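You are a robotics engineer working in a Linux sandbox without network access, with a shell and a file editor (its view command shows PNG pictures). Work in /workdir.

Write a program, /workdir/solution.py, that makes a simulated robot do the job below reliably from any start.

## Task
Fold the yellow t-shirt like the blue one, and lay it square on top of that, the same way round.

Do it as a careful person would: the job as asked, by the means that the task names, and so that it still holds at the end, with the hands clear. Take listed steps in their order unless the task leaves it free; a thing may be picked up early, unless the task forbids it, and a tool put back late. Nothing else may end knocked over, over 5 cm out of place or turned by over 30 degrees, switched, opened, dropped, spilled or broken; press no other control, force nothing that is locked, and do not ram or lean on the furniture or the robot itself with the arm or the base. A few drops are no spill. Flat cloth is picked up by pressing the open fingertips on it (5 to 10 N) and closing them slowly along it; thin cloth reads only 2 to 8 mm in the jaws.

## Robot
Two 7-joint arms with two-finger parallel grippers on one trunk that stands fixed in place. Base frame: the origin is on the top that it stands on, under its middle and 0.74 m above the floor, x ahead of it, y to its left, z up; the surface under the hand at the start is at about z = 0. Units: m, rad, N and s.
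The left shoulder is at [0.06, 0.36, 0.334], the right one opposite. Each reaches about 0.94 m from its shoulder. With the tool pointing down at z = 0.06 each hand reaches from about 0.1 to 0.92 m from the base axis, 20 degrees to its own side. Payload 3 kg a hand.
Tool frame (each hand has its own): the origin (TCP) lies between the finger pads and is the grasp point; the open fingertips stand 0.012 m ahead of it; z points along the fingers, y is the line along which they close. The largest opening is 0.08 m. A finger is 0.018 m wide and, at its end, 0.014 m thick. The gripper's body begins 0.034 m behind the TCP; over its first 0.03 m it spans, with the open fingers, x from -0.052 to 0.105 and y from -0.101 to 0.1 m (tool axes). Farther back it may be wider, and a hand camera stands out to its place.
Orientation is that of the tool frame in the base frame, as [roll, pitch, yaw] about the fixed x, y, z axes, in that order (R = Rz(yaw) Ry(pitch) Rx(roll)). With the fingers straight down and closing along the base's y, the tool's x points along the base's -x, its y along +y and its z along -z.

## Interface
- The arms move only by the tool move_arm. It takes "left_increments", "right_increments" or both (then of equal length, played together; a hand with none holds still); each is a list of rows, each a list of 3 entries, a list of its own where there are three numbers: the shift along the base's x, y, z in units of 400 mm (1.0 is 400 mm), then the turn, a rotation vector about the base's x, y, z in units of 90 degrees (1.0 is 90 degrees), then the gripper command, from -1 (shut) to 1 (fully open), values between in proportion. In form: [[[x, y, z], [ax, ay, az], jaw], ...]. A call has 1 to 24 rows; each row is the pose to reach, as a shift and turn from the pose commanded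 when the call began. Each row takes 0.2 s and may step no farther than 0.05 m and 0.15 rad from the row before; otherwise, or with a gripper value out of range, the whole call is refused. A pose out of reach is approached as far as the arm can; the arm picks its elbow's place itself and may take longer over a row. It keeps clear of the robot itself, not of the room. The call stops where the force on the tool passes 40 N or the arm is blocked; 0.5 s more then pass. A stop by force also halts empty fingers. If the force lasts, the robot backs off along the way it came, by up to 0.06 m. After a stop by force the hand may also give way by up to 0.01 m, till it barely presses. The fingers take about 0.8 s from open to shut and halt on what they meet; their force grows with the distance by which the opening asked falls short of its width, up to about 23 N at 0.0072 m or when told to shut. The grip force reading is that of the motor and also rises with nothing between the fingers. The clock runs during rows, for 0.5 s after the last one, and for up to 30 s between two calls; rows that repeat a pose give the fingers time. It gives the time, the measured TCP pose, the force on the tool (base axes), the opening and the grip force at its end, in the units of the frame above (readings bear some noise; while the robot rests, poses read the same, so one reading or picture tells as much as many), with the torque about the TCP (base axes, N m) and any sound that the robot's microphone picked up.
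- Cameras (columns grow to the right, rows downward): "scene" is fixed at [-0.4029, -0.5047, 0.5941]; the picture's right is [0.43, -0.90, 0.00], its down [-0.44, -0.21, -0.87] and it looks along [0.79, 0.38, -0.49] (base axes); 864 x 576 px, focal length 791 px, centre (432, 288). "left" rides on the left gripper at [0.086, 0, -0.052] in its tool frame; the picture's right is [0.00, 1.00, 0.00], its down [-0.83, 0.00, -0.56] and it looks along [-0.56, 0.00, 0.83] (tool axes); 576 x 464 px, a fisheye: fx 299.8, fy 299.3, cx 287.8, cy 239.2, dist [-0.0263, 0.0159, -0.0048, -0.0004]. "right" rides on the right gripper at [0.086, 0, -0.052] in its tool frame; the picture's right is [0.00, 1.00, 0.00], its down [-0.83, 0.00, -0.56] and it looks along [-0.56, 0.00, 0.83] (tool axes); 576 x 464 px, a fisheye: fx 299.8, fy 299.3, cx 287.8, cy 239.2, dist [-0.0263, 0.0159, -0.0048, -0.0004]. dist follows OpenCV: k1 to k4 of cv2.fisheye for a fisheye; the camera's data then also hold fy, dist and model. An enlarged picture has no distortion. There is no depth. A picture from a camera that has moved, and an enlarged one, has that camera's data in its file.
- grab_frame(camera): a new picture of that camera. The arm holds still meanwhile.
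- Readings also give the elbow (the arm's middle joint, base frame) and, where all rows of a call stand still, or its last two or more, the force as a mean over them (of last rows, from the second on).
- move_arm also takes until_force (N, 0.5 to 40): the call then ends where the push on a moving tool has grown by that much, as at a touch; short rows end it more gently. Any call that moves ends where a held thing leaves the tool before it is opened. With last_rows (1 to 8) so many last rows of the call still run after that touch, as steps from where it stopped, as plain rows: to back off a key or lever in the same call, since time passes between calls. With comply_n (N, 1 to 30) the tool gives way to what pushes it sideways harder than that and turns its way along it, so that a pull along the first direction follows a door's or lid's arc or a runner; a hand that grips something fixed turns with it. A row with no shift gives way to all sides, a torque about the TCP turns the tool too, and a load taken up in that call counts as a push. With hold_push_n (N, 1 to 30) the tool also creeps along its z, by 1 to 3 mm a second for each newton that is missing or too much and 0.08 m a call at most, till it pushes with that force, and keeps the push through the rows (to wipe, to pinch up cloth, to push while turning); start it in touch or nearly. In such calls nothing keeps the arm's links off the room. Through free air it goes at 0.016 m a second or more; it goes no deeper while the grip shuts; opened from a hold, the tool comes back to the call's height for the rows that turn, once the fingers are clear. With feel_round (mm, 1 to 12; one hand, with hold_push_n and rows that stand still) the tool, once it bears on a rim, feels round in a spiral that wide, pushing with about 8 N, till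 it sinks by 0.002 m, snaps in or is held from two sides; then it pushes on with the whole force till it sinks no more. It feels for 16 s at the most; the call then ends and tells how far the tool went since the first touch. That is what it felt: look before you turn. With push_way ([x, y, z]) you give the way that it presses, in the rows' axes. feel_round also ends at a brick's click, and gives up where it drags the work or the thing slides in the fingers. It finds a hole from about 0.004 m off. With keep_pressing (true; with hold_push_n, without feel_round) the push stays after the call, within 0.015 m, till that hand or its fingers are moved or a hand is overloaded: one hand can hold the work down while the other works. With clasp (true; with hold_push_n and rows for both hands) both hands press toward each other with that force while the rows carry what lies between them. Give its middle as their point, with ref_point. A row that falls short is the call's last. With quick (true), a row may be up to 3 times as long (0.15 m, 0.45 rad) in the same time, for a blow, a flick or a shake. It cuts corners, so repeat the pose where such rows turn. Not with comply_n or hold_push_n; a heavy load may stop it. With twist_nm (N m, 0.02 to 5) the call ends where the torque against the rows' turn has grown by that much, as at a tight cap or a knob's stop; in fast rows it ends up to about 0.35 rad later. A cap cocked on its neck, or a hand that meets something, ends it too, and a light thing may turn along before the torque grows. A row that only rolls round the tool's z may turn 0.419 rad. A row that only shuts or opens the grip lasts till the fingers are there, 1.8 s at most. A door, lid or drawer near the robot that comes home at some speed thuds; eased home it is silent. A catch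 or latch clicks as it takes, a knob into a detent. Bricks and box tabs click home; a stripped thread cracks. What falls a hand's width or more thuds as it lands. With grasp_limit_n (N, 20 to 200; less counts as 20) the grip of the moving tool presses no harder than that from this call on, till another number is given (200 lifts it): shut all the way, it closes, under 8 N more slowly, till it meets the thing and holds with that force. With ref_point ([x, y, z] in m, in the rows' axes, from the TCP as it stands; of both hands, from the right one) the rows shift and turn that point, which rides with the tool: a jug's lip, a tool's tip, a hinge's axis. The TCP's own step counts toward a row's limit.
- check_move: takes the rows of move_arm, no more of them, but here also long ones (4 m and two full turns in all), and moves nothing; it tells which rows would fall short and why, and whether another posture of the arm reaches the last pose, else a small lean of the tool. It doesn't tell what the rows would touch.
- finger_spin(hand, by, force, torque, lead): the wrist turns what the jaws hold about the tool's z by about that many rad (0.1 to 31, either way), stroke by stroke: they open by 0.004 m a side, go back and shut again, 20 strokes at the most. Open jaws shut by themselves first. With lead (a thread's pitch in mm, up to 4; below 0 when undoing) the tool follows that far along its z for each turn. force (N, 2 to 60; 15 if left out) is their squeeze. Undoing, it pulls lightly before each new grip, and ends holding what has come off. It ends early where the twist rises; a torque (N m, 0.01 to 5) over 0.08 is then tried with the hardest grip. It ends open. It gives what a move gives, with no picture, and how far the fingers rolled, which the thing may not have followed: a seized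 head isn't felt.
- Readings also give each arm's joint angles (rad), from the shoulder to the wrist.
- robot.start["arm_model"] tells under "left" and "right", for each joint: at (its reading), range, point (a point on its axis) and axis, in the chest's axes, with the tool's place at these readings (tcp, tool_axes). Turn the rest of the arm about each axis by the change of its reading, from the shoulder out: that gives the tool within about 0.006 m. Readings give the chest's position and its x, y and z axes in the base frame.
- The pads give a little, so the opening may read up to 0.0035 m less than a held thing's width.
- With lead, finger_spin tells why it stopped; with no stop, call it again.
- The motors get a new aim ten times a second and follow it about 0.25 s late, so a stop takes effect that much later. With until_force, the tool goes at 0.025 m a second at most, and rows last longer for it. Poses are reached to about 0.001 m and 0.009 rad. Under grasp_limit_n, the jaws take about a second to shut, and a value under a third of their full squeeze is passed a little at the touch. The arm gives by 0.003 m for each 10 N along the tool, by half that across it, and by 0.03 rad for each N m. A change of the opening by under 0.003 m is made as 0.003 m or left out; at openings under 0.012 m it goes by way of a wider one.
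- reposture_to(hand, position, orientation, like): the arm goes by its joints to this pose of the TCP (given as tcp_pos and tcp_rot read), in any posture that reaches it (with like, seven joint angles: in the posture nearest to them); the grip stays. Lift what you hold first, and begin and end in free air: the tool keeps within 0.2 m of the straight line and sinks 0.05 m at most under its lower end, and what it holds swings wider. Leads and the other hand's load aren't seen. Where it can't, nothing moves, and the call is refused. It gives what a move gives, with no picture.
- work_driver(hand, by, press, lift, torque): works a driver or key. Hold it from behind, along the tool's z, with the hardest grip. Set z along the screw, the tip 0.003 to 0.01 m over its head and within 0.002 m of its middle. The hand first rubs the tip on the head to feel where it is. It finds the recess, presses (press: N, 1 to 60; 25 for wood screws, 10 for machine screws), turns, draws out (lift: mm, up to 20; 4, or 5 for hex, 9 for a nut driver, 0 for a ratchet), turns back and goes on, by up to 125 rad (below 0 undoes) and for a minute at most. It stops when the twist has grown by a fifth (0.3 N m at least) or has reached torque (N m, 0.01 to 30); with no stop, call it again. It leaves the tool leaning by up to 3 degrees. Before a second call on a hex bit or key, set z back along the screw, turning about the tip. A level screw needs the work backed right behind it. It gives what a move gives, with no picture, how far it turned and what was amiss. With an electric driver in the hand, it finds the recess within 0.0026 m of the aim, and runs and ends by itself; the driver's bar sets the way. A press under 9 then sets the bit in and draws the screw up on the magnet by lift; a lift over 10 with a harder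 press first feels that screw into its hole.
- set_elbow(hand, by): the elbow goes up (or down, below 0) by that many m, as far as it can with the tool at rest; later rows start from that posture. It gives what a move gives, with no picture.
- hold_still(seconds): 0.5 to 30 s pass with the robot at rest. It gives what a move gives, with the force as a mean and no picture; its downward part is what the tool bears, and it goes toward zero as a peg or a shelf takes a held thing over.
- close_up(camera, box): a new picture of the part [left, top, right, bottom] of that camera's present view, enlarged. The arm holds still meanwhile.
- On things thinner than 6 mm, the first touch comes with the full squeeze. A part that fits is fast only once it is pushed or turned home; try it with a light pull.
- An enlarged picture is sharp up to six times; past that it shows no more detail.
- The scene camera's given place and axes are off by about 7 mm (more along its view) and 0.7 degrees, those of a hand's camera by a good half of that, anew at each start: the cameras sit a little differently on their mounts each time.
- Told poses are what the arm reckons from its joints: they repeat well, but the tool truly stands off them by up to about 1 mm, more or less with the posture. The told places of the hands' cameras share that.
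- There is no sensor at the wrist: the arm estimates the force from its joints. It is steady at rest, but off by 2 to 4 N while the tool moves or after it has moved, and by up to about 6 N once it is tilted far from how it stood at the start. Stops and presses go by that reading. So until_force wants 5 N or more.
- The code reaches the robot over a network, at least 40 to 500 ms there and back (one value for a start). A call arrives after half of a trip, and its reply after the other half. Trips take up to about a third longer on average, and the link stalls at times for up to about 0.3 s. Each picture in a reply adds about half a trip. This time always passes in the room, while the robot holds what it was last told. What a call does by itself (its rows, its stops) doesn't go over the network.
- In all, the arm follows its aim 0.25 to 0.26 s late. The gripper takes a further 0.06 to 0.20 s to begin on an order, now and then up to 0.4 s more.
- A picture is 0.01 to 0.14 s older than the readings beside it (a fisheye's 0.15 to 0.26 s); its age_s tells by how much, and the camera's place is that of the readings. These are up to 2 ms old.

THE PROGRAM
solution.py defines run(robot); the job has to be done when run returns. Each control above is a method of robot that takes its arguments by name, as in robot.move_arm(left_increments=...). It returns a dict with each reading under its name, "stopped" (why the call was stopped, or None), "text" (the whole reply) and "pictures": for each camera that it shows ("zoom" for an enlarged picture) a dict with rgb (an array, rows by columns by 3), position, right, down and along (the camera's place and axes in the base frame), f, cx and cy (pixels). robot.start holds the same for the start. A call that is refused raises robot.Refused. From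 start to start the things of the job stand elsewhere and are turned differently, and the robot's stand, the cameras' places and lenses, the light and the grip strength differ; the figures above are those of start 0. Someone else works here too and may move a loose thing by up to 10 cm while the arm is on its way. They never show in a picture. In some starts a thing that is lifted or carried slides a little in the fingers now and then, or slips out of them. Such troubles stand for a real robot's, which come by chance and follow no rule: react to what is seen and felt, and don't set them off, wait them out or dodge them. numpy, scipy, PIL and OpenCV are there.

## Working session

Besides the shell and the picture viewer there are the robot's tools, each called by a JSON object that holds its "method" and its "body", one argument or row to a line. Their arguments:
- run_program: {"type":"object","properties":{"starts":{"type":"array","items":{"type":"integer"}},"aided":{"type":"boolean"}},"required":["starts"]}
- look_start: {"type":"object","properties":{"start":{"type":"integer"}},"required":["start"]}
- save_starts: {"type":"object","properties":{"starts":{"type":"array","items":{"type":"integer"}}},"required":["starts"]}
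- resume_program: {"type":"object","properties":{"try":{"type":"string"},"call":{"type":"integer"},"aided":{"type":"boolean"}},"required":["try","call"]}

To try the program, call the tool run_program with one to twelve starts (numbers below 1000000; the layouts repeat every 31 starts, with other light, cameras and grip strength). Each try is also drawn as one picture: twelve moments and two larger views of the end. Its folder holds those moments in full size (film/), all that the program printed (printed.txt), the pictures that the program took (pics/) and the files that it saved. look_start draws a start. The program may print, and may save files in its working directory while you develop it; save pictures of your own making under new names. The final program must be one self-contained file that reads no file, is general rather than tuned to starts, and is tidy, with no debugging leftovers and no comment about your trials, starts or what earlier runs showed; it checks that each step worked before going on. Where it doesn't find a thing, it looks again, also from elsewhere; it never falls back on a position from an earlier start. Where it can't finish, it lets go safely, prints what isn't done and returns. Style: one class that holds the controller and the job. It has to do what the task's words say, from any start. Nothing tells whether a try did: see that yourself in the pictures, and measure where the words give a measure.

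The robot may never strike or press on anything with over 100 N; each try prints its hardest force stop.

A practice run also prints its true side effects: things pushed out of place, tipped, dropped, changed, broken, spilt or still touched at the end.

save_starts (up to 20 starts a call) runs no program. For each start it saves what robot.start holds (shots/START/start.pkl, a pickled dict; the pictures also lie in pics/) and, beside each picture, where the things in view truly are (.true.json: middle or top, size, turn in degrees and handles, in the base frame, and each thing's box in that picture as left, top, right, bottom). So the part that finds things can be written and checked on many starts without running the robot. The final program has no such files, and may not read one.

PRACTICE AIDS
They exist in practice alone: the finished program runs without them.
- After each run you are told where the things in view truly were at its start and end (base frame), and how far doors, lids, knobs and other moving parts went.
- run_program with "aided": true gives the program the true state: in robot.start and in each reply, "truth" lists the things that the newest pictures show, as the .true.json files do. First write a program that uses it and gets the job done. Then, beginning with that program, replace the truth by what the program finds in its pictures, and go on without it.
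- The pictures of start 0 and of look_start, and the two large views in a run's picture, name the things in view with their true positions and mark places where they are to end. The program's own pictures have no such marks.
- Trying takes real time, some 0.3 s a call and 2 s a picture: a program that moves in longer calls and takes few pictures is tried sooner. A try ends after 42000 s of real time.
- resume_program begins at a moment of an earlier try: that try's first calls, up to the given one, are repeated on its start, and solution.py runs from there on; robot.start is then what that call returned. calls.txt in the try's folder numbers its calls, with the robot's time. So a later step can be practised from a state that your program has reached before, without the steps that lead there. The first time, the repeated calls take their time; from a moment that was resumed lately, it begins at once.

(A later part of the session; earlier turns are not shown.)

View /workdir/tmp/a.png

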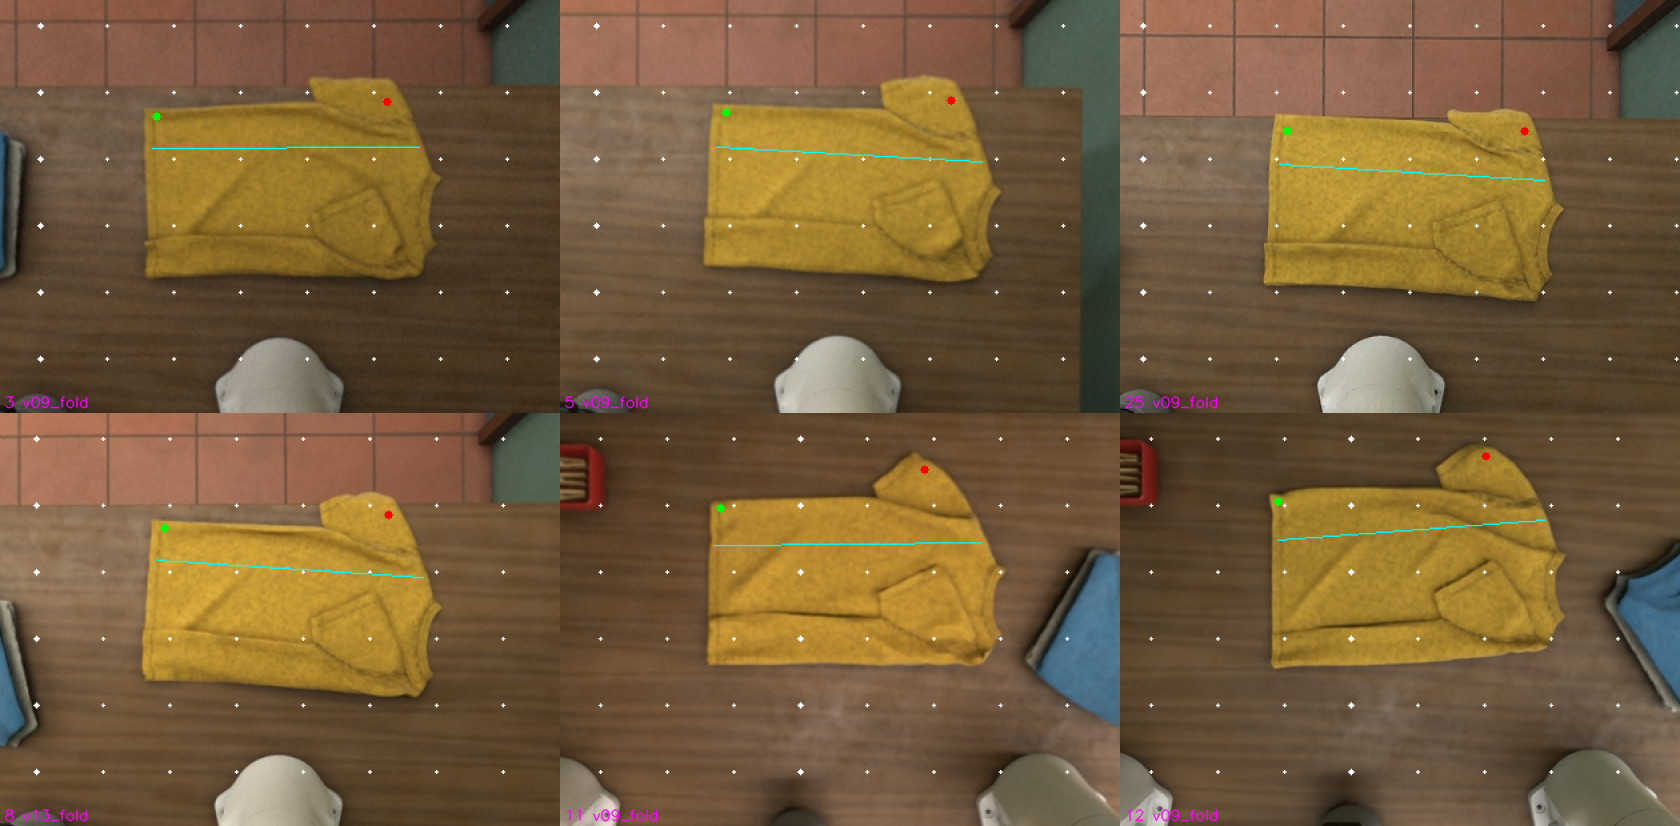

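```bash
cd /workdir; wc -l src/*.py dev/*.py; cat src/00_head.py src/10_arm.py
```

```text
   124 src/00_head.py
   197 src/10_arm.py
   110 src/20_sight.py
   131 src/25_shirt.py
   265 src/30_cloth.py
   422 src/40_job.py
   116 dev/base.py
    14 dev/crop.py
    90 dev/devbase.py
     6 dev/dry.py
    67 dev/dryall.py
    65 dev/dryearly.py
    23 dev/e1.py
    57 dev/e10.py
    31 dev/e11.py
    22 dev/e12.py
    43 dev/e13.py
    75 dev/e14.py
     5 dev/e2.py
    21 dev/e3.py
    35 dev/e4.py
    29 dev/e5.py
   123 dev/e6.py
    42 dev/e7.py
    90 dev/e8.py
    69 dev/e9.py
    37 dev/fits.py
    11 dev/held.py
    24 dev/kin.py
    28 dev/lies.py
     6 dev/m.py
    44 dev/mock.py
    19 dev/presses.py
    30 dev/synth.py
    10 dev/synth2.py
    49 dev/vis.py
  2530 total
"""Shake out a crumpled t-shirt, fold it like the blue one and lay it on that pile."""
from collections import namedtuple
from itertools import product

import cv2
import numpy as np
from scipy import ndimage
from scipy.optimize import least_squares
from scipy.spatial.transform import Rotation

HANDS = ("left", "right")
SIDE = {"left": 1.0, "right": -1.0}
OTHER = {"left": "right", "right": "left"}

# The right arm with all joints at zero, from its shoulder; the left one is its mirror image.
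SHOULDER = np.array([0.06, -0.36, 0.334])
JOINT_POINTS = np.array([[0, 0, 0], [0, 0, 0], [0, 0, 0.316], [0.0825, 0, 0.316], [0, 0, 0.7], [0, 0, 0.7],
                         [-0.088, 0, 0.907]])
JOINT_LOW = np.array([-2.7, -1.6, -2.0, 0.75, -2.7, -0.4, -3.5])
JOINT_HIGH = np.array([2.7, 1.6, 2.0, 2.93, 2.7, 3.0, 1.95])
# Balls that cover an arm: the joint that carries each, its offset from that joint's point, its radius.
BALLS = np.array([
    [0, 0, 0, -0.27, 0.09], [0, 0, 0, -0.13, 0.065], [0, 0, 0.065, 0, 0.065], [0, 0, -0.065, 0, 0.065],
    [1, 0, 0, 0.11, 0.075], [1, 0, 0, 0.21, 0.062], [2, 0.0825, 0.06, 0, 0.062], [2, 0.0825, -0.06, 0, 0.062],
    [3, -0.0825, 0, 0.09, 0.062], [4, 0, 0, -0.2, 0.068], [4, 0, 0, -0.1, 0.085], [4, 0, 0.075, -0.01, 0.052],
    [4, 0, -0.075, -0.01, 0.052], [5, 0, 0, 0, 0.055], [5, -0.088, 0, -0.015, 0.055], [6, 0, 0, -0.135, 0.06],
    [6, 0, 0.068, -0.067, 0.04], [6, 0, -0.068, -0.067, 0.04], [6, -0.012, 0, -0.06, 0.042],
    [6, 0.086, 0, -0.056, 0.033], [6, 0, 0, -0.012, 0.024]])
TRUNK_BALLS, WRIST_BALLS, HAND_BALLS = slice(0, 5), slice(11, None), slice(16, 20)
MAST = np.array([-0.04, 0.0])
TIP = 0.012
FINGERS_DOWN = np.diag([-1.0, 1.0, -1.0])

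# How dearly a hand's yaw, tilt and roll may depart from those asked.
LOOSE, HOLDING, PINCHING, AIMING = (0.1, 0.4, 0.4), (1.5, 1.0, 1.0), (2.0, 2.0, 60.0), (2.0, 10.0, 10.0)

# The grid of all top views, and the heights of the floor and of the pile's top.
CELL = 0.002
MAP = np.stack(np.meshgrid(np.arange(0.0, 0.72, CELL), np.arange(-1.0, 1.0, CELL), indexing="ij"), 2)
FLOOR, PILE_TOP = -0.74, 0.04

# The flat shirt, as depth below the collar's tips and distance from the middle line.
LENGTH = 0.425
COLLAR = np.array([[0.014, 0.06], [0.0, 0.051], [0.012, 0.0], [0.0, -0.051], [0.014, -0.06]])
SHOULDER_SEAM, ARMPIT = np.array([0.043, 0.135]), np.array([0.183, 0.15])
SLEEVE_EDGES = np.array([[0.015, 0.042], [0.072, 0.1]])
NECKLINE = ((0.062, 0.045), (0.079, 0.059))

# The folded shirt's width between the creases at its collar end and at its hem.
WIDTHS = (0.18, 0.176)
# How far its hem is laid short of its shoulders, with the collar down and with the collar up.
HEM_SHORT = (0.03, 0.022)

# A folded shirt, with the heading of its collar end; a flat one, with the axes of its depth and side as rows of frame.
Box = namedtuple("Box", "middle heading length width")
Lie = namedtuple("Lie", "collar frame shape corners error")
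# Where cloth is laid: the middle of the hands that lay it and the heading in which it trails.
Spot = namedtuple("Spot", "middle heading")
# A pinch: where, the line along which the jaws close, their gap, the height under the cloth, whether the finger at
# the back of that line keeps its place, the roll that sets the other finger lower, and the least that it must catch.
Grip = namedtuple("Grip", "place out gap level anchored roll least", defaults=(0.0, True, 0.0, 0.0008))


def unit(v):
    v = np.asarray(v, float)
    return v / (np.linalg.norm(v) + 1e-12)


def heading(v):
    return float(np.arctan2(v[1], v[0]))


def along(angle):
    return np.array([np.cos(angle), np.sin(angle)])


def left_of(v):
    return v[..., ::-1] * [-1, 1]


def axes_of(angle):
    """The matrix that turns level vectors by that angle."""
    return np.column_stack([along(angle), along(angle + np.pi / 2)])


def wrap(angle):
    return (angle + np.pi) % (2 * np.pi) - np.pi


def tool_axes(angles):
    """The tool's axes for yaw, tilt (about the closing line) and roll; all zero is fingers down, camera behind."""
    angles = np.asarray(angles, float)
    turns = Rotation.from_euler("ZYX", angles.reshape(-1, 3)).as_matrix()
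    return (turns @ FINGERS_DOWN).reshape(angles.shape + (3,))


class Trouble(Exception):
    """A step did not go as meant; it is tried again from a fresh look."""


class Mess(Trouble):
    """The shirt is not in the shape that a step needs; it has to be shaken out anew."""


class NoWay(Trouble):
    """A planned move is not safe, and nothing has moved."""


class ShirtFolder:
    """The controller of both arms and the job. A pose is x, y, z, yaw, tilt, roll and the jaws' opening."""

    def __init__(self, robot):
        self.robot = robot
        self.state = robot.start
        self.pose = {}
        self.opening = {h: 0.08 for h in HANDS}
        self.walls = np.array([-0.21, 0.62, -0.56, 0.56])
        self.room = np.ones(MAP.shape[:2])
        self.table = self.pile = self.shirt_at = self.collar = self.face_up = None
        self.chance = np.random.default_rng(0)
        self.read(robot.start)

    def trace(self, *words, **things):
        pass

    # ------------------------------------------------------------------ moving

    def read(self, reply):
        """Take over a reply's readings, with each yaw counted as the wrist has wound it."""
        self.state = reply
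        for h in HANDS:
            place, joints = np.array(reply[h + "_tcp_pos"], float), reply[h + "_joint angles"]
            axes = Rotation.from_euler("xyz", reply[h + "_tcp_rot"]).as_matrix()
            angles = Rotation.from_matrix(axes @ FINGERS_DOWN).as_euler("ZYX")
            wound = heading(place[:2] - self.shoulder(h)) + SIDE[h] * joints[6]
            angles[0] = wound + wrap(angles[0] - wound)
            self.pose[h] = np.r_[place, angles, self.opening[h]]
        return reply

    @staticmethod
    def shoulder(hand):
        return SHOULDER[:2] * [1, -SIDE[hand]]

    def send(self, rows, **options):
        """One call of move_arm through the poses rows[hand]."""
        for h, poses in rows.items():
            shifts = (poses[:, :3] - self.pose[h][:3]) / 0.4
            turns = Rotation.from_matrix(tool_axes(poses[:, 3:6]) @ tool_axes(self.pose[h][3:6]).T).as_rotvec()
            jaws = np.clip(poses[:, 6] / 0.04 - 1, -1, 1)
            options[h + "_increments"] = [[s.tolist(), (t / (np.pi / 2)).tolist(), float(j)]
                                          for s, t, j in zip(shifts, turns, jaws)]
            self.opening[h] = float(poses[-1, 6])
        return self.read(self.robot.move_arm(**options))

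    def follow(self, route, step=0.045):
        """Move through the poses route[hand], both hands in step; step is the way per row, for each leg."""
        chains = {h: np.vstack([self.pose[h], poses]) for h, poses in route.items()}
        legs = np.abs(np.diff(np.stack(list(chains.values())), axis=1))
        counts = np.maximum(np.linalg.norm(legs[..., :3], axis=2) / step, legs[..., 3:6].sum(2) / 0.14).max(0)
        rows = {h: self.spread(chain, np.ceil(counts + 1e-6).astype(int)) for h, chain in chains.items()}
        total = len(next(iter(rows.values())))
        for part in np.array_split(np.arange(total), -(-total // 24)):
            reply = self.send({h: poses[part] for h, poses in rows.items()})
            if reply["stopped"]:
                raise Trouble(reply["stopped"])
            if any(np.linalg.norm(self.pose[h][:3] - rows[h][part[-1], :3]) > 0.02 for h in rows):
                self.trace("short", [line for line in reply["text"].splitlines() if "reach" in line])
                raise Trouble("a hand fell short of its way")

    @staticmethod
    def spread(chain, counts):
        """The poses along a chain (second last axis) with counts[i] steps on leg i."""
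        legs = np.repeat(np.arange(len(counts)), counts)
        share = np.concatenate([np.arange(1, n + 1) / n for n in counts])[:, None]
        return chain[..., legs, :] * (1 - share) + chain[..., legs + 1, :] * share

    # ---------------------------------------------------------------- planning

    @staticmethod
    def links(joints):
        """Each joint's point and axes for a batch of right-arm postures; the last point is the TCP."""
        x, y, z = (np.tile(axis, (len(joints), 1)) for axis in np.eye(3))
        point, points, frames = np.tile(SHOULDER, (len(joints), 1)), [], []
        for i, (dx, _, dz) in enumerate(np.diff(JOINT_POINTS, axis=0, prepend=0)):
            point = point + dx * x + dz * z
            c, s = np.cos(joints[:, i:i + 1]), np.sin(joints[:, i:i + 1])
            if i % 2:
                x, z = c * x - s * z, s * x + c * z
            else:
                x, y = c * x + s * y, c * y - s * x
            points.append(point)
            frames.append(np.stack([x, y, z], 2))
        return np.stack(points, 1), np.stack(frames, 1)

    def foresee(self, hand, poses):
        """The joints, the balls and the tool's lag as the arm follows each of a batch of ways by least motion."""
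        flip = -SIDE[hand]
        places, axes = poses[..., :3] * [1, flip, 1], tool_axes(poses[..., 3:6] * [flip, 1, flip])
        joints = np.tile(self.state[hand + "_joint angles"], (len(poses), 1))
        points, frames = self.links(joints)
        carrier, way = BALLS[:, 0].astype(int), []
        for i in range(poses.shape[1]):
            hinges = frames[:, np.arange(7), :, [2, 1, 2, 1, 2, 1, 2]].swapaxes(0, 1)
            slope = np.concatenate([np.cross(hinges, points[:, 6:] - points), hinges], 2)
            turn = axes[:, i] @ frames[:, 6].swapaxes(1, 2)
            twist = (turn - turn.swapaxes(1, 2))[:, [2, 0, 1], [1, 2, 0]] / 2
            miss = np.concatenate([places[:, i] - points[:, 6], twist], 1)[..., None]
            joints = joints + (slope @ np.linalg.solve(slope.swapaxes(1, 2) @ slope + 2e-4 * np.eye(6), miss))[..., 0]
            points, frames = self.links(joints)
            balls = points[:, carrier] + (frames[:, carrier] * BALLS[:, None, 1:4]).sum(3)
            way.append((joints, balls * [1, flip, 1], np.linalg.norm(places[:, i] - points[:, 6], axis=1)))
        return [np.stack(part, 1) for part in zip(*way)]

    def faults(self, ways):
        """How far, in metres, each step of a batch of ways comes within the margins of each kind of danger."""
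        def gaps(a, b, radii_a, radii_b):
            squares = (a * a).sum(3)[..., None] + (b * b).sum(3)[..., None, :] - 2 * a @ b.swapaxes(2, 3)
            return (np.sqrt(np.abs(squares)) - radii_b).min(3) - radii_a

        radii, found, bodies = BALLS[:, 4], [], []
        for h in HANDS:
            if h not in ways:
                bodies.append(self.foresee(h, self.pose[h][None, None])[1])
                continue
            joints, balls, lag = self.foresee(h, ways[h])
            x, y, z = np.moveaxis(balls, 3, 0)
            ground = np.maximum(0, PILE_TOP - self.room_at(balls[..., :2]))
            ground += 0.025 * (self.room_at(ways[h][..., None, :2]) == 0)
            room = np.minimum.reduce([x - self.walls[0], self.walls[1] - x, y - self.walls[2], self.walls[3] - y])
            found += [0.15 * np.maximum(JOINT_LOW - joints, joints - JOINT_HIGH), lag[..., None] - 0.006,
                      2 * (radii + 0.006 - room)[..., 4:], radii + 0.055 - np.hypot(x - MAST[0], y - MAST[1]),
                      radii + 0.075 - np.linalg.norm(balls - [0, 0, 0.06], axis=3),
                      np.maximum(radii + 0.008 - z, radii + ground - z)[..., HAND_BALLS],
                      0.025 - gaps(balls[:, :, WRIST_BALLS], balls[:, :, TRUNK_BALLS], radii[WRIST_BALLS],
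                                   radii[TRUNK_BALLS])]
            bodies.append(balls)
        found.append(1.5 * (0.025 - gaps(*bodies, radii, radii)))
        return np.stack([np.linalg.norm(np.maximum(f, 0), axis=2) for f in found], 2)

    def leanings(self, route, weights):
        """First guesses at the hands' turns: none, wrists drawn back into easy reach, and wrists leaning apart too."""
        guesses = np.zeros((3,) + weights.shape)
        for i, (h, poses) in enumerate(route.items()):
            arm = poses[:, :2] - self.shoulder(h)
            radius = np.linalg.norm(arm, axis=1, keepdims=True)
            span = np.hypot(radius - 0.088, poses[:, 2:3] - 0.127)
            gap = poses[:, :2] - route.get(OTHER[h], poses)[:, :2]
            reaching = arm / radius * (np.clip(span, 0.27, 0.68) - span) / 0.2
            parting = 2 * gap * (np.linalg.norm(gap, axis=1, keepdims=True) < 0.22)
            for guess, lean in zip(guesses[1:], (reaching, reaching + parting)):
                ahead = along(poses[:, 3]).T
                guess[i, :, 1] = 1.2 * (lean * ahead).sum(1)
                guess[i, :, 2] = -(lean * left_of(ahead)).sum(1) * (weights[i, :, 2] < 20)
        return guesses

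    def ease(self, route, stiffness, rounds):
        """Turn the hands of a route as little as keeps the arms clear; gives route, cost and worst fault."""
        hands = list(route)
        chains = np.stack([np.vstack([self.pose[h], route[h]]) for h in hands])
        legs = np.abs(np.diff(chains, axis=1))
        lengths = np.linalg.norm(legs[..., :3], axis=2)
        counts = np.ceil(np.maximum(lengths / 0.05, legs[..., 3:6].sum(2) / 0.25).max(0) + 1e-6).astype(int)
        weights = np.array([stiffness[h] for h in hands], float)
        steady = 0.08 / (lengths[:, 1:, None] + 0.02)
        present = self.faults({h: self.pose[h][None, None] for h in hands})

        def errors(turns):
            tried = np.repeat(chains[None], len(turns), 0)
            tried[:, :, 1:, 3:6] += turns
            faults = self.faults({h: self.spread(tried[:, i], counts) for i, h in enumerate(hands)})
            faults = np.maximum(faults - present * 0.7 ** np.arange(faults.shape[1])[:, None], 0)
            parts = (turns * weights, np.diff(turns, axis=2) * steady, 80 * faults)
            return np.concatenate([p.reshape(len(turns), -1) for p in parts], 1), faults.max((1, 2)), tried

        def best_of(options):
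            found = errors(options)
            best = np.argmin((found[0] ** 2).sum(1))
            return options[best], *(part[best] for part in found)

        turns, error, worst, tried = best_of(self.leanings(route, weights))
        nudges = 0.02 * np.eye(turns.size).reshape((-1,) + turns.shape)
        stuck = False
        for _ in range(rounds):
            if worst < 0.001 and not turns.any() or stuck and worst < 0.008:
                break
            if stuck:
                knots = self.chance.normal(0, 0.35, (120, len(hands), 4, 3)) * self.chance.random((120, len(hands), 1, 1))
                moves = ndimage.zoom(knots, (1, 1, turns.shape[1] / 4, 1), order=1) * (weights < 20)
            else:
                slope = (errors(turns + nudges)[0] - error) / 0.02
                moves = np.array([np.linalg.solve(slope @ slope.T + damping * np.eye(turns.size), -slope @ error)
                                  for damping in (0.01, 0.3, 2, 10, 60, 400)])
            before = error @ error
            moves = np.clip(moves, -0.5, 0.5).reshape((-1,) + turns.shape)
            turns, error, worst, tried = best_of(np.concatenate([turns[None], turns + moves]))
            stuck = error @ error > 0.98 * before or error @ error > 0.9 * before and worst > 0.02 and not stuck
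        return {h: tried[i, 1:] for i, h in enumerate(hands)}, error @ error + 0.004 * counts.sum() + (worst / 0.006) ** 2, worst

    def plan(self, route, stiffness, detour=False):
        """The cost and the best form of a route; with a detour to its start, the hands may be turned by half turns."""
        route = {h: np.array(poses, float) for h, poses in route.items()}
        choices = []
        for h, poses in route.items():
            arm = np.arctan2(*(poses[:, :2] - self.shoulder(h)).T[::-1])
            middle = np.mean(arm - poses[:, 3]) - 0.78 * SIDE[h]
            choices.append(sorted(np.pi * np.arange(-6, 7), key=lambda turn: abs(turn - middle))[:2] if detour else [0.0])
        variants = [{h: poses * [1, 1, 1, 1, np.cos(turn), np.cos(turn), 1] + turn * np.eye(7)[3]
                     for (h, poses), turn in zip(route.items(), choice)} for choice in product(*choices)]
        if detour:
            variants = [{h: np.vstack([self.between(h, self.pose[h], poses[0]), poses]) for h, poses in variant.items()}
                        for variant in variants]
        if len(variants) > 2:
            variants.sort(key=lambda variant: self.ease(variant, stiffness, 3)[1])
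        eased = []
        for variant in variants:
            eased.append(self.ease(variant, stiffness, 18))
            best, cost, worst = min(eased, key=lambda found: found[1])
            if len(eased) > 1 and worst < 0.009:
                break
        self.trace("plan", cost=cost, worst=worst)
        return (cost if worst < 0.02 else np.inf), best
```

```bash
cd /workdir; cat src/20_sight.py
```

```text
    # ------------------------------------------------------------------ seeing

    def photo(self, hand):
        return self.robot.grab_frame(camera=hand)["pictures"][hand]

    @staticmethod
    def sample(picture, points):
        """The picture's colours at a sheet of points in the base frame; black where it does not show them."""
        x, y, z = ((points - picture["position"]) @ np.array(picture[axis]) for axis in ("right", "down", "along"))
        radius = np.hypot(x, y) + 1e-9
        angle = np.minimum(np.arctan2(radius, z), 1.5)
        if picture.get("model") == "fisheye":
            bent = angle * np.polyval(np.r_[picture["dist"][::-1], 1], angle ** 2) + 9 * (angle > 1.0)
        else:
            bent = np.tan(angle)
        u = picture["cx"] - 0.5 + picture["f"] * bent * x / radius
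        v = picture["cy"] - 0.5 + picture.get("fy", picture["f"]) * bent * y / radius
        return cv2.remap(picture["rgb"], u.astype(np.float32), v.astype(np.float32), cv2.INTER_LINEAR)

    def top_view(self, picture, height):
        """The picture as a map of the level plane at that height."""
        return self.sample(picture, np.dstack([MAP, np.full(MAP.shape[:2], height)]))

    @staticmethod
    def tints(image):
        """Redness, yellowness and brightness, as logarithms so that shade does not change the first two."""
        red, green, blue = np.moveaxis(np.log(cv2.GaussianBlur(image.astype(np.float32), (0, 0), 0.7) + 4), 2, 0)
        return red - green, green - blue, green

    @staticmethod
    def largest(mask):
        """The largest patch of a mask, without its holes."""
        labels, count = ndimage.label(ndimage.binary_opening(mask, iterations=1))
        if not count:
            return labels > 0
        return ndimage.binary_fill_holes(labels == 1 + np.argmax(np.bincount(labels.ravel())[1:]))

    def yellow(self, image):
        redness, yellowness, _ = self.tints(image)
        core = self.largest((yellowness > 0.72) & (redness < 0.5))
        if core.sum() < 100:
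            return core & False
        return self.largest((yellowness > np.median(yellowness[core]) - 0.33) & (redness < 0.55)
                            & ndimage.binary_dilation(core, iterations=10))

    def blue(self, image):
        redness, yellowness, _ = self.tints(image)
        return self.largest((redness < -0.15) & (yellowness < -0.02) & (redness + yellowness < -0.35))

    def map_table(self, pictures):
        """Find the table's edges, the walls beyond them and the room left between the things on it."""
        view = np.where(MAP[..., 1:] > 0, *(self.top_view(pictures[h], 0.0) for h in HANDS))
        redness, _, brightness = self.tints(view)
        x, y = MAP[:, 0, 0], MAP[0, :, 1]
        shirt = ndimage.binary_dilation(self.yellow(view), iterations=5)
        for h in HANDS:
            half = SIDE[h] * y > 0
            redness[:, half] -= np.median(redness[np.ix_((x > 0.15) & (x < 0.45), half & (np.abs(y) < 0.45))])
        wood = (np.abs(ndimage.uniform_filter(redness, 5)) < 0.085) & (brightness > 2.5)
        top = wood | shirt | ndimage.binary_dilation(self.blue(view), iterations=12)

        def edge(places, share, start):
            beyond = places[(places > start) & (share < 0.4)]
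            return beyond.min() if beyond.size else places.max()

        far = edge(x, top[:, np.abs(y) < 0.45].mean(1), 0.3)
        across = top[(x > 0.15) & (x < far - 0.02)].mean(0)
        left, right = edge(y, across, 0.4), -edge(-y, across, 0.4)
        self.table = np.array([far, right, left])
        front = 1.0 if self.floor_shows(pictures, far) else far
        self.walls = np.array([min(far - 0.725, -0.2), front, right - 0.02, left + 0.02])
        inside = (x < far - 0.01)[:, None] & (y > right + 0.01) & (y < left - 0.01)
        things = ndimage.binary_opening(inside & ~wood & ~shirt, iterations=4)
        self.room = ndimage.distance_transform_edt(~things & (self.beyond(self.pile, MAP) > 0)) * CELL

    def room_at(self, points):
        """How far points on the table are from the nearest thing."""
        cells = np.moveaxis((np.atleast_2d(points) - MAP[0, 0]) / CELL, -1, 0)
        return ndimage.map_coordinates(self.room, cells, order=0, mode="nearest")

    def floor_shows(self, pictures, far):
        """Whether both cameras see the same floor beyond the table's far edge, so that no wall stands there."""
        eye = np.mean([pictures[h]["position"] for h in HANDS], 0)
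        start = eye[0] + (far + 0.015 - eye[0]) * (eye[2] - FLOOR) / eye[2]
        floor = np.stack(np.meshgrid(start + np.arange(0, 0.26, 0.004), np.arange(-0.6, 0.6, 0.004), FLOOR,
                                     indexing="ij"), 3)[:, :, 0]
        grains = []
        for h in HANDS:
            brightness = self.tints(self.sample(pictures[h], floor))[2]
            grains.append(np.clip(brightness - cv2.GaussianBlur(brightness, (0, 0), 4), -0.05, 0.05))
        match = cv2.matchTemplate(grains[0], grains[1][8:-8, 8:-8], cv2.TM_CCOEFF_NORMED).max()
        self.trace("floor", match=match)
        return match > 0.22

    def find_pile(self, picture):
        """The blue shirt, whose collar end is the one with seams; None unless all of it shows."""
        view = self.top_view(picture, PILE_TOP)
        mask = ndimage.binary_opening(self.blue(view), iterations=5)
        if mask.sum() * CELL ** 2 < 0.028:
            return None
        _, sides, angle = cv2.minAreaRect(MAP[mask].astype(np.float32))
        box = self.fit_box(mask, np.radians(angle + 90 * (sides[1] > sides[0])))
        brightness = self.tints(view)[2]
        lines = np.maximum(cv2.GaussianBlur(brightness, (0, 0), 3) - cv2.GaussianBlur(brightness, (0, 0), 1), 0)
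        ahead, aside = np.moveaxis((MAP - box.middle) @ axes_of(box.heading), 2, 0)
        ends = [np.mean(lines[(np.abs(way * ahead - box.length / 2 + 0.05) < 0.025) & (np.abs(aside) < 0.045)] ** 2)
                for way in (1, -1)]
        self.trace("pile", ends=np.sqrt(ends))
        return box._replace(heading=wrap(box.heading + np.pi * (ends[1] > ends[0])))
```

```bash
cd /workdir; cat src/25_shirt.py
```

```text
    # ----------------------------------------------------------- reading shapes

    @staticmethod
    def outline(mask):
        """The points round a patch, in order and about 4 mm apart."""
        contour = max(cv2.findContours(mask.astype(np.uint8), cv2.RETR_EXTERNAL, cv2.CHAIN_APPROX_NONE)[0], key=len)
        return MAP[contour[::2, 0, 1], contour[::2, 0, 0]]

    @staticmethod
    def tip_of(mask, way):
        """The point of a patch that lies farthest along a way, and the way in which the patch points there."""
        points = MAP[mask]
        tip = points[np.argmax(points @ way)]
        return tip, unit(tip - points[np.linalg.norm(points - tip, axis=1) < 0.05].mean(0))

    @staticmethod
    def end_of(points, way):
        """Where two lines just inside a patch's sides, the left one first, leave its end that lies along a way."""
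        axes = axes_of(heading(way))
        depth, side = (points @ axes).T
        lines = np.percentile(side[np.abs(depth - np.percentile(depth, 99.5) + 0.055) < 0.015], [99, 1]) + [-0.02, 0.02]
        return np.array([axes @ [depth[np.abs(side - line) < 0.006].max(), line] for line in lines])

    @staticmethod
    def distances(points, corners):
        """From each point to the nearest side of a polygon."""
        sides = np.roll(corners, -1, 0) - corners
        offsets = points[:, None] - corners
        share = np.clip((offsets * sides).sum(2) / ((sides * sides).sum(1) + 1e-12), 0, 1)
        return np.linalg.norm(offsets - share[..., None] * sides, axis=2).min(1)

    @staticmethod
    def far_sleeve(far_pit, swing, sleeve):
        """The outline, as depth and side, from the far armpit round the sleeve and along the collar."""
        shoulder, armpit = SHOULDER_SEAM + [0, far_pit - ARMPIT[1]], np.array([ARMPIT[0], far_pit])
        cuff = [root + sleeve * axes_of(swing) @ edge for root, edge in zip((armpit, shoulder), SLEEVE_EDGES)]
        return [armpit, *cuff, shoulder, *COLLAR]

    def fit_outline(self, mask, outline, guesses, leeway):
        """The outline(*shape), lying across in front of the robot with its neck either way, that best matches a patch.

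        Each guess is a usual shape and how far it lies turned."""
        rim, leeway = self.outline(mask)[::2], np.array(leeway)
        outside = ndimage.distance_transform_edt(~mask) * CELL
        model = outline(*guesses[0][0])
        counts = np.ceil(np.linalg.norm(np.roll(model, -1, 0) - model, axis=1) / 0.03).astype(int)

        def frame(angle, side):
            return axes_of(angle).T * [[1], [side]]

        def placed(values, side):
            corners = values[:2] + outline(*values[3:]) @ frame(values[2], side)
            return corners, self.spread(np.vstack([corners, corners[:1]]), counts)

        def misses(values, side, usual):
            corners, marks = placed(values, side)
            back = ndimage.map_coordinates(outside, ((marks - MAP[0, 0]) / CELL).T, order=1, mode="nearest")
            strain = (values[3:] - usual) / leeway
            return np.r_[self.distances(rim, corners), back, 0.005 * strain * (1 + strain ** 2)]

        fits = []
        for (usual, slant), side, turn, shift in product(guesses, (1, -1), (-0.25, 0.0, 0.25), (0.0, 0.02)):
            start = np.r_[0, 0, turn - side * (np.pi / 2 + slant), usual]
            start[:2] = rim.mean(0) - placed(start, side)[1].mean(0) + [shift, 0]
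            fits.append((least_squares(misses, start, args=(side, usual), loss="soft_l1", f_scale=0.003, max_nfev=15,
                                       x_scale=np.r_[0.02, 0.02, 0.1, leeway]), side))
        fit, side = min(fits, key=lambda f: f[0].cost)
        self.trace("fits", costs=np.array([1e3 * min(f.cost for f, s in fits if s == k) for k in (1, -1)]))
        return Lie(fit.x[:2], frame(fit.x[2], side), fit.x[3:], placed(fit.x, side)[0],
                   np.sqrt(np.sum(fit.fun ** 2) / len(rim)))

    def fit_slanting(self, mask):
        """The shirt lying doubled along the line from its far hem corner to its near cuff or shoulder."""
        def outline(hem_depth, hem_side, end_depth, end_side, swing, sleeve, flap_turn, flap):
            hem, end = np.array([hem_depth, hem_side]), np.array([end_depth, end_side])
            other_hem = hem + flap * along(2 * heading(end - hem) + np.pi / 2 + flap_turn)
            return np.array([hem, *self.far_sleeve(ARMPIT[1], swing, sleeve),
                             (0.036, max(0.75 * end_side, -SHOULDER_SEAM[1])), end, hem, other_hem, end])

        guesses = [((LENGTH - 0.01, ARMPIT[1], *end, 0.0, 1.0, 0.0, 0.28), slant)
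                   for end, slant in (((0.1, -0.23), 0.87), ((0.03, -0.14), 0.65))]
        return self.fit_outline(mask, outline, guesses, (0.02, 0.025, 0.03, 0.035, 0.2, 0.12, 0.15, 0.02))

    def fit_flat(self, mask):
        """The shirt lying flat with its near side folded in."""
        def outline(near_top, near_hem, far_pit, far_hem, near_length, far_length, swing, sleeve):
            shoulder = np.interp(near_top, (COLLAR[0, 1], SHOULDER_SEAM[1]), (COLLAR[0, 0], SHOULDER_SEAM[0]))
            return np.array([(near_length, -near_hem), (far_length, far_hem), *self.far_sleeve(far_pit, swing, sleeve),
                             (shoulder, -near_top)])

        return self.fit_outline(mask, outline, [((0.095, 0.095, ARMPIT[1], ARMPIT[1], LENGTH, LENGTH, 0.0, 0.9), 0.0)],
                                (0.03, 0.05, 0.015, 0.045, 0.03, 0.03, 0.25, 0.5))

    def neckline(self, picture, collar, frame, height, arc=(-1.25, 1.25)):
        """How clearly the deep front neckline shows at a collar whose depth and side run along frame's rows."""
        grid = np.stack(np.meshgrid(np.arange(-0.03, 0.13, 0.001), np.arange(-0.1, 0.1, 0.001), indexing="ij"), 2)
        image = self.sample(picture, np.dstack([collar + grid @ frame, np.full(grid.shape[:2], height)]))
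        brightness = np.log(image.astype(np.float32).mean(2) + 4)
        dd, dn, nn = (ndimage.gaussian_filter(brightness, 2.0, order) for order in ((2, 0), (1, 1), (0, 2)))
        shifts = np.stack(np.meshgrid(np.arange(-20, 21), np.arange(-20, 21)), 2).reshape(-1, 1, 2)
        angles = np.linspace(*arc, 40)
        scores = []
        for deep, wide in NECKLINE:
            line = np.column_stack([0.012 + (deep - 0.012) * np.cos(angles), wide * np.sin(angles)])
            d, n = (normal := np.array([wide * np.cos(angles), (deep - 0.012) * np.sin(angles)])) / np.hypot(*normal)
            cells = tuple(np.moveaxis(np.round((line - grid[0, 0]) / 0.001).astype(int) + shifts, 2, 0))
            scores.append(np.clip(d * d * dd[cells] + 2 * d * n * dn[cells] + n * n * nn[cells], -0.004, 0.004).mean(1))
        score = np.mean(scores, 0) / 0.004
        return score.max(), shifts[np.argmax(score), 0] * 0.001

    def fit_box(self, mask, collar):
        """The rectangle that best matches a folded shirt whose collar end has about that heading."""
        rim = self.outline(mask)
        angle = np.radians(cv2.minAreaRect(rim.astype(np.float32))[2])
        angle = collar + (angle - collar + np.pi / 4) % (np.pi / 2) - np.pi / 4
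        spans = np.ptp(np.percentile(MAP[mask] @ axes_of(angle), [2, 98], axis=0), axis=0)
        fit = least_squares(lambda v: self.beyond(Box(v[:2], *v[2:]), rim), np.r_[MAP[mask].mean(0), angle, spans],
                            loss="soft_l1", f_scale=0.003, x_scale=[1, 1, 10, 1, 1])
        return Box(fit.x[:2], *fit.x[2:])

    @staticmethod
    def beyond(box, points):
        """How far points lie outside a rectangle; below zero inside."""
        return (np.abs((points - box.middle) @ axes_of(box.heading)) - [box.length / 2, box.width / 2]).max(-1)

    @staticmethod
    def rim_of(box):
        """The corners and the sides' middles of a rectangle, in order."""
        shares = np.array([[1, 1], [0, 1], [-1, 1], [-1, 0], [-1, -1], [0, -1], [1, -1], [1, 0]]) / 2
        return box.middle + shares * [box.length, box.width] @ axes_of(box.heading).T
```

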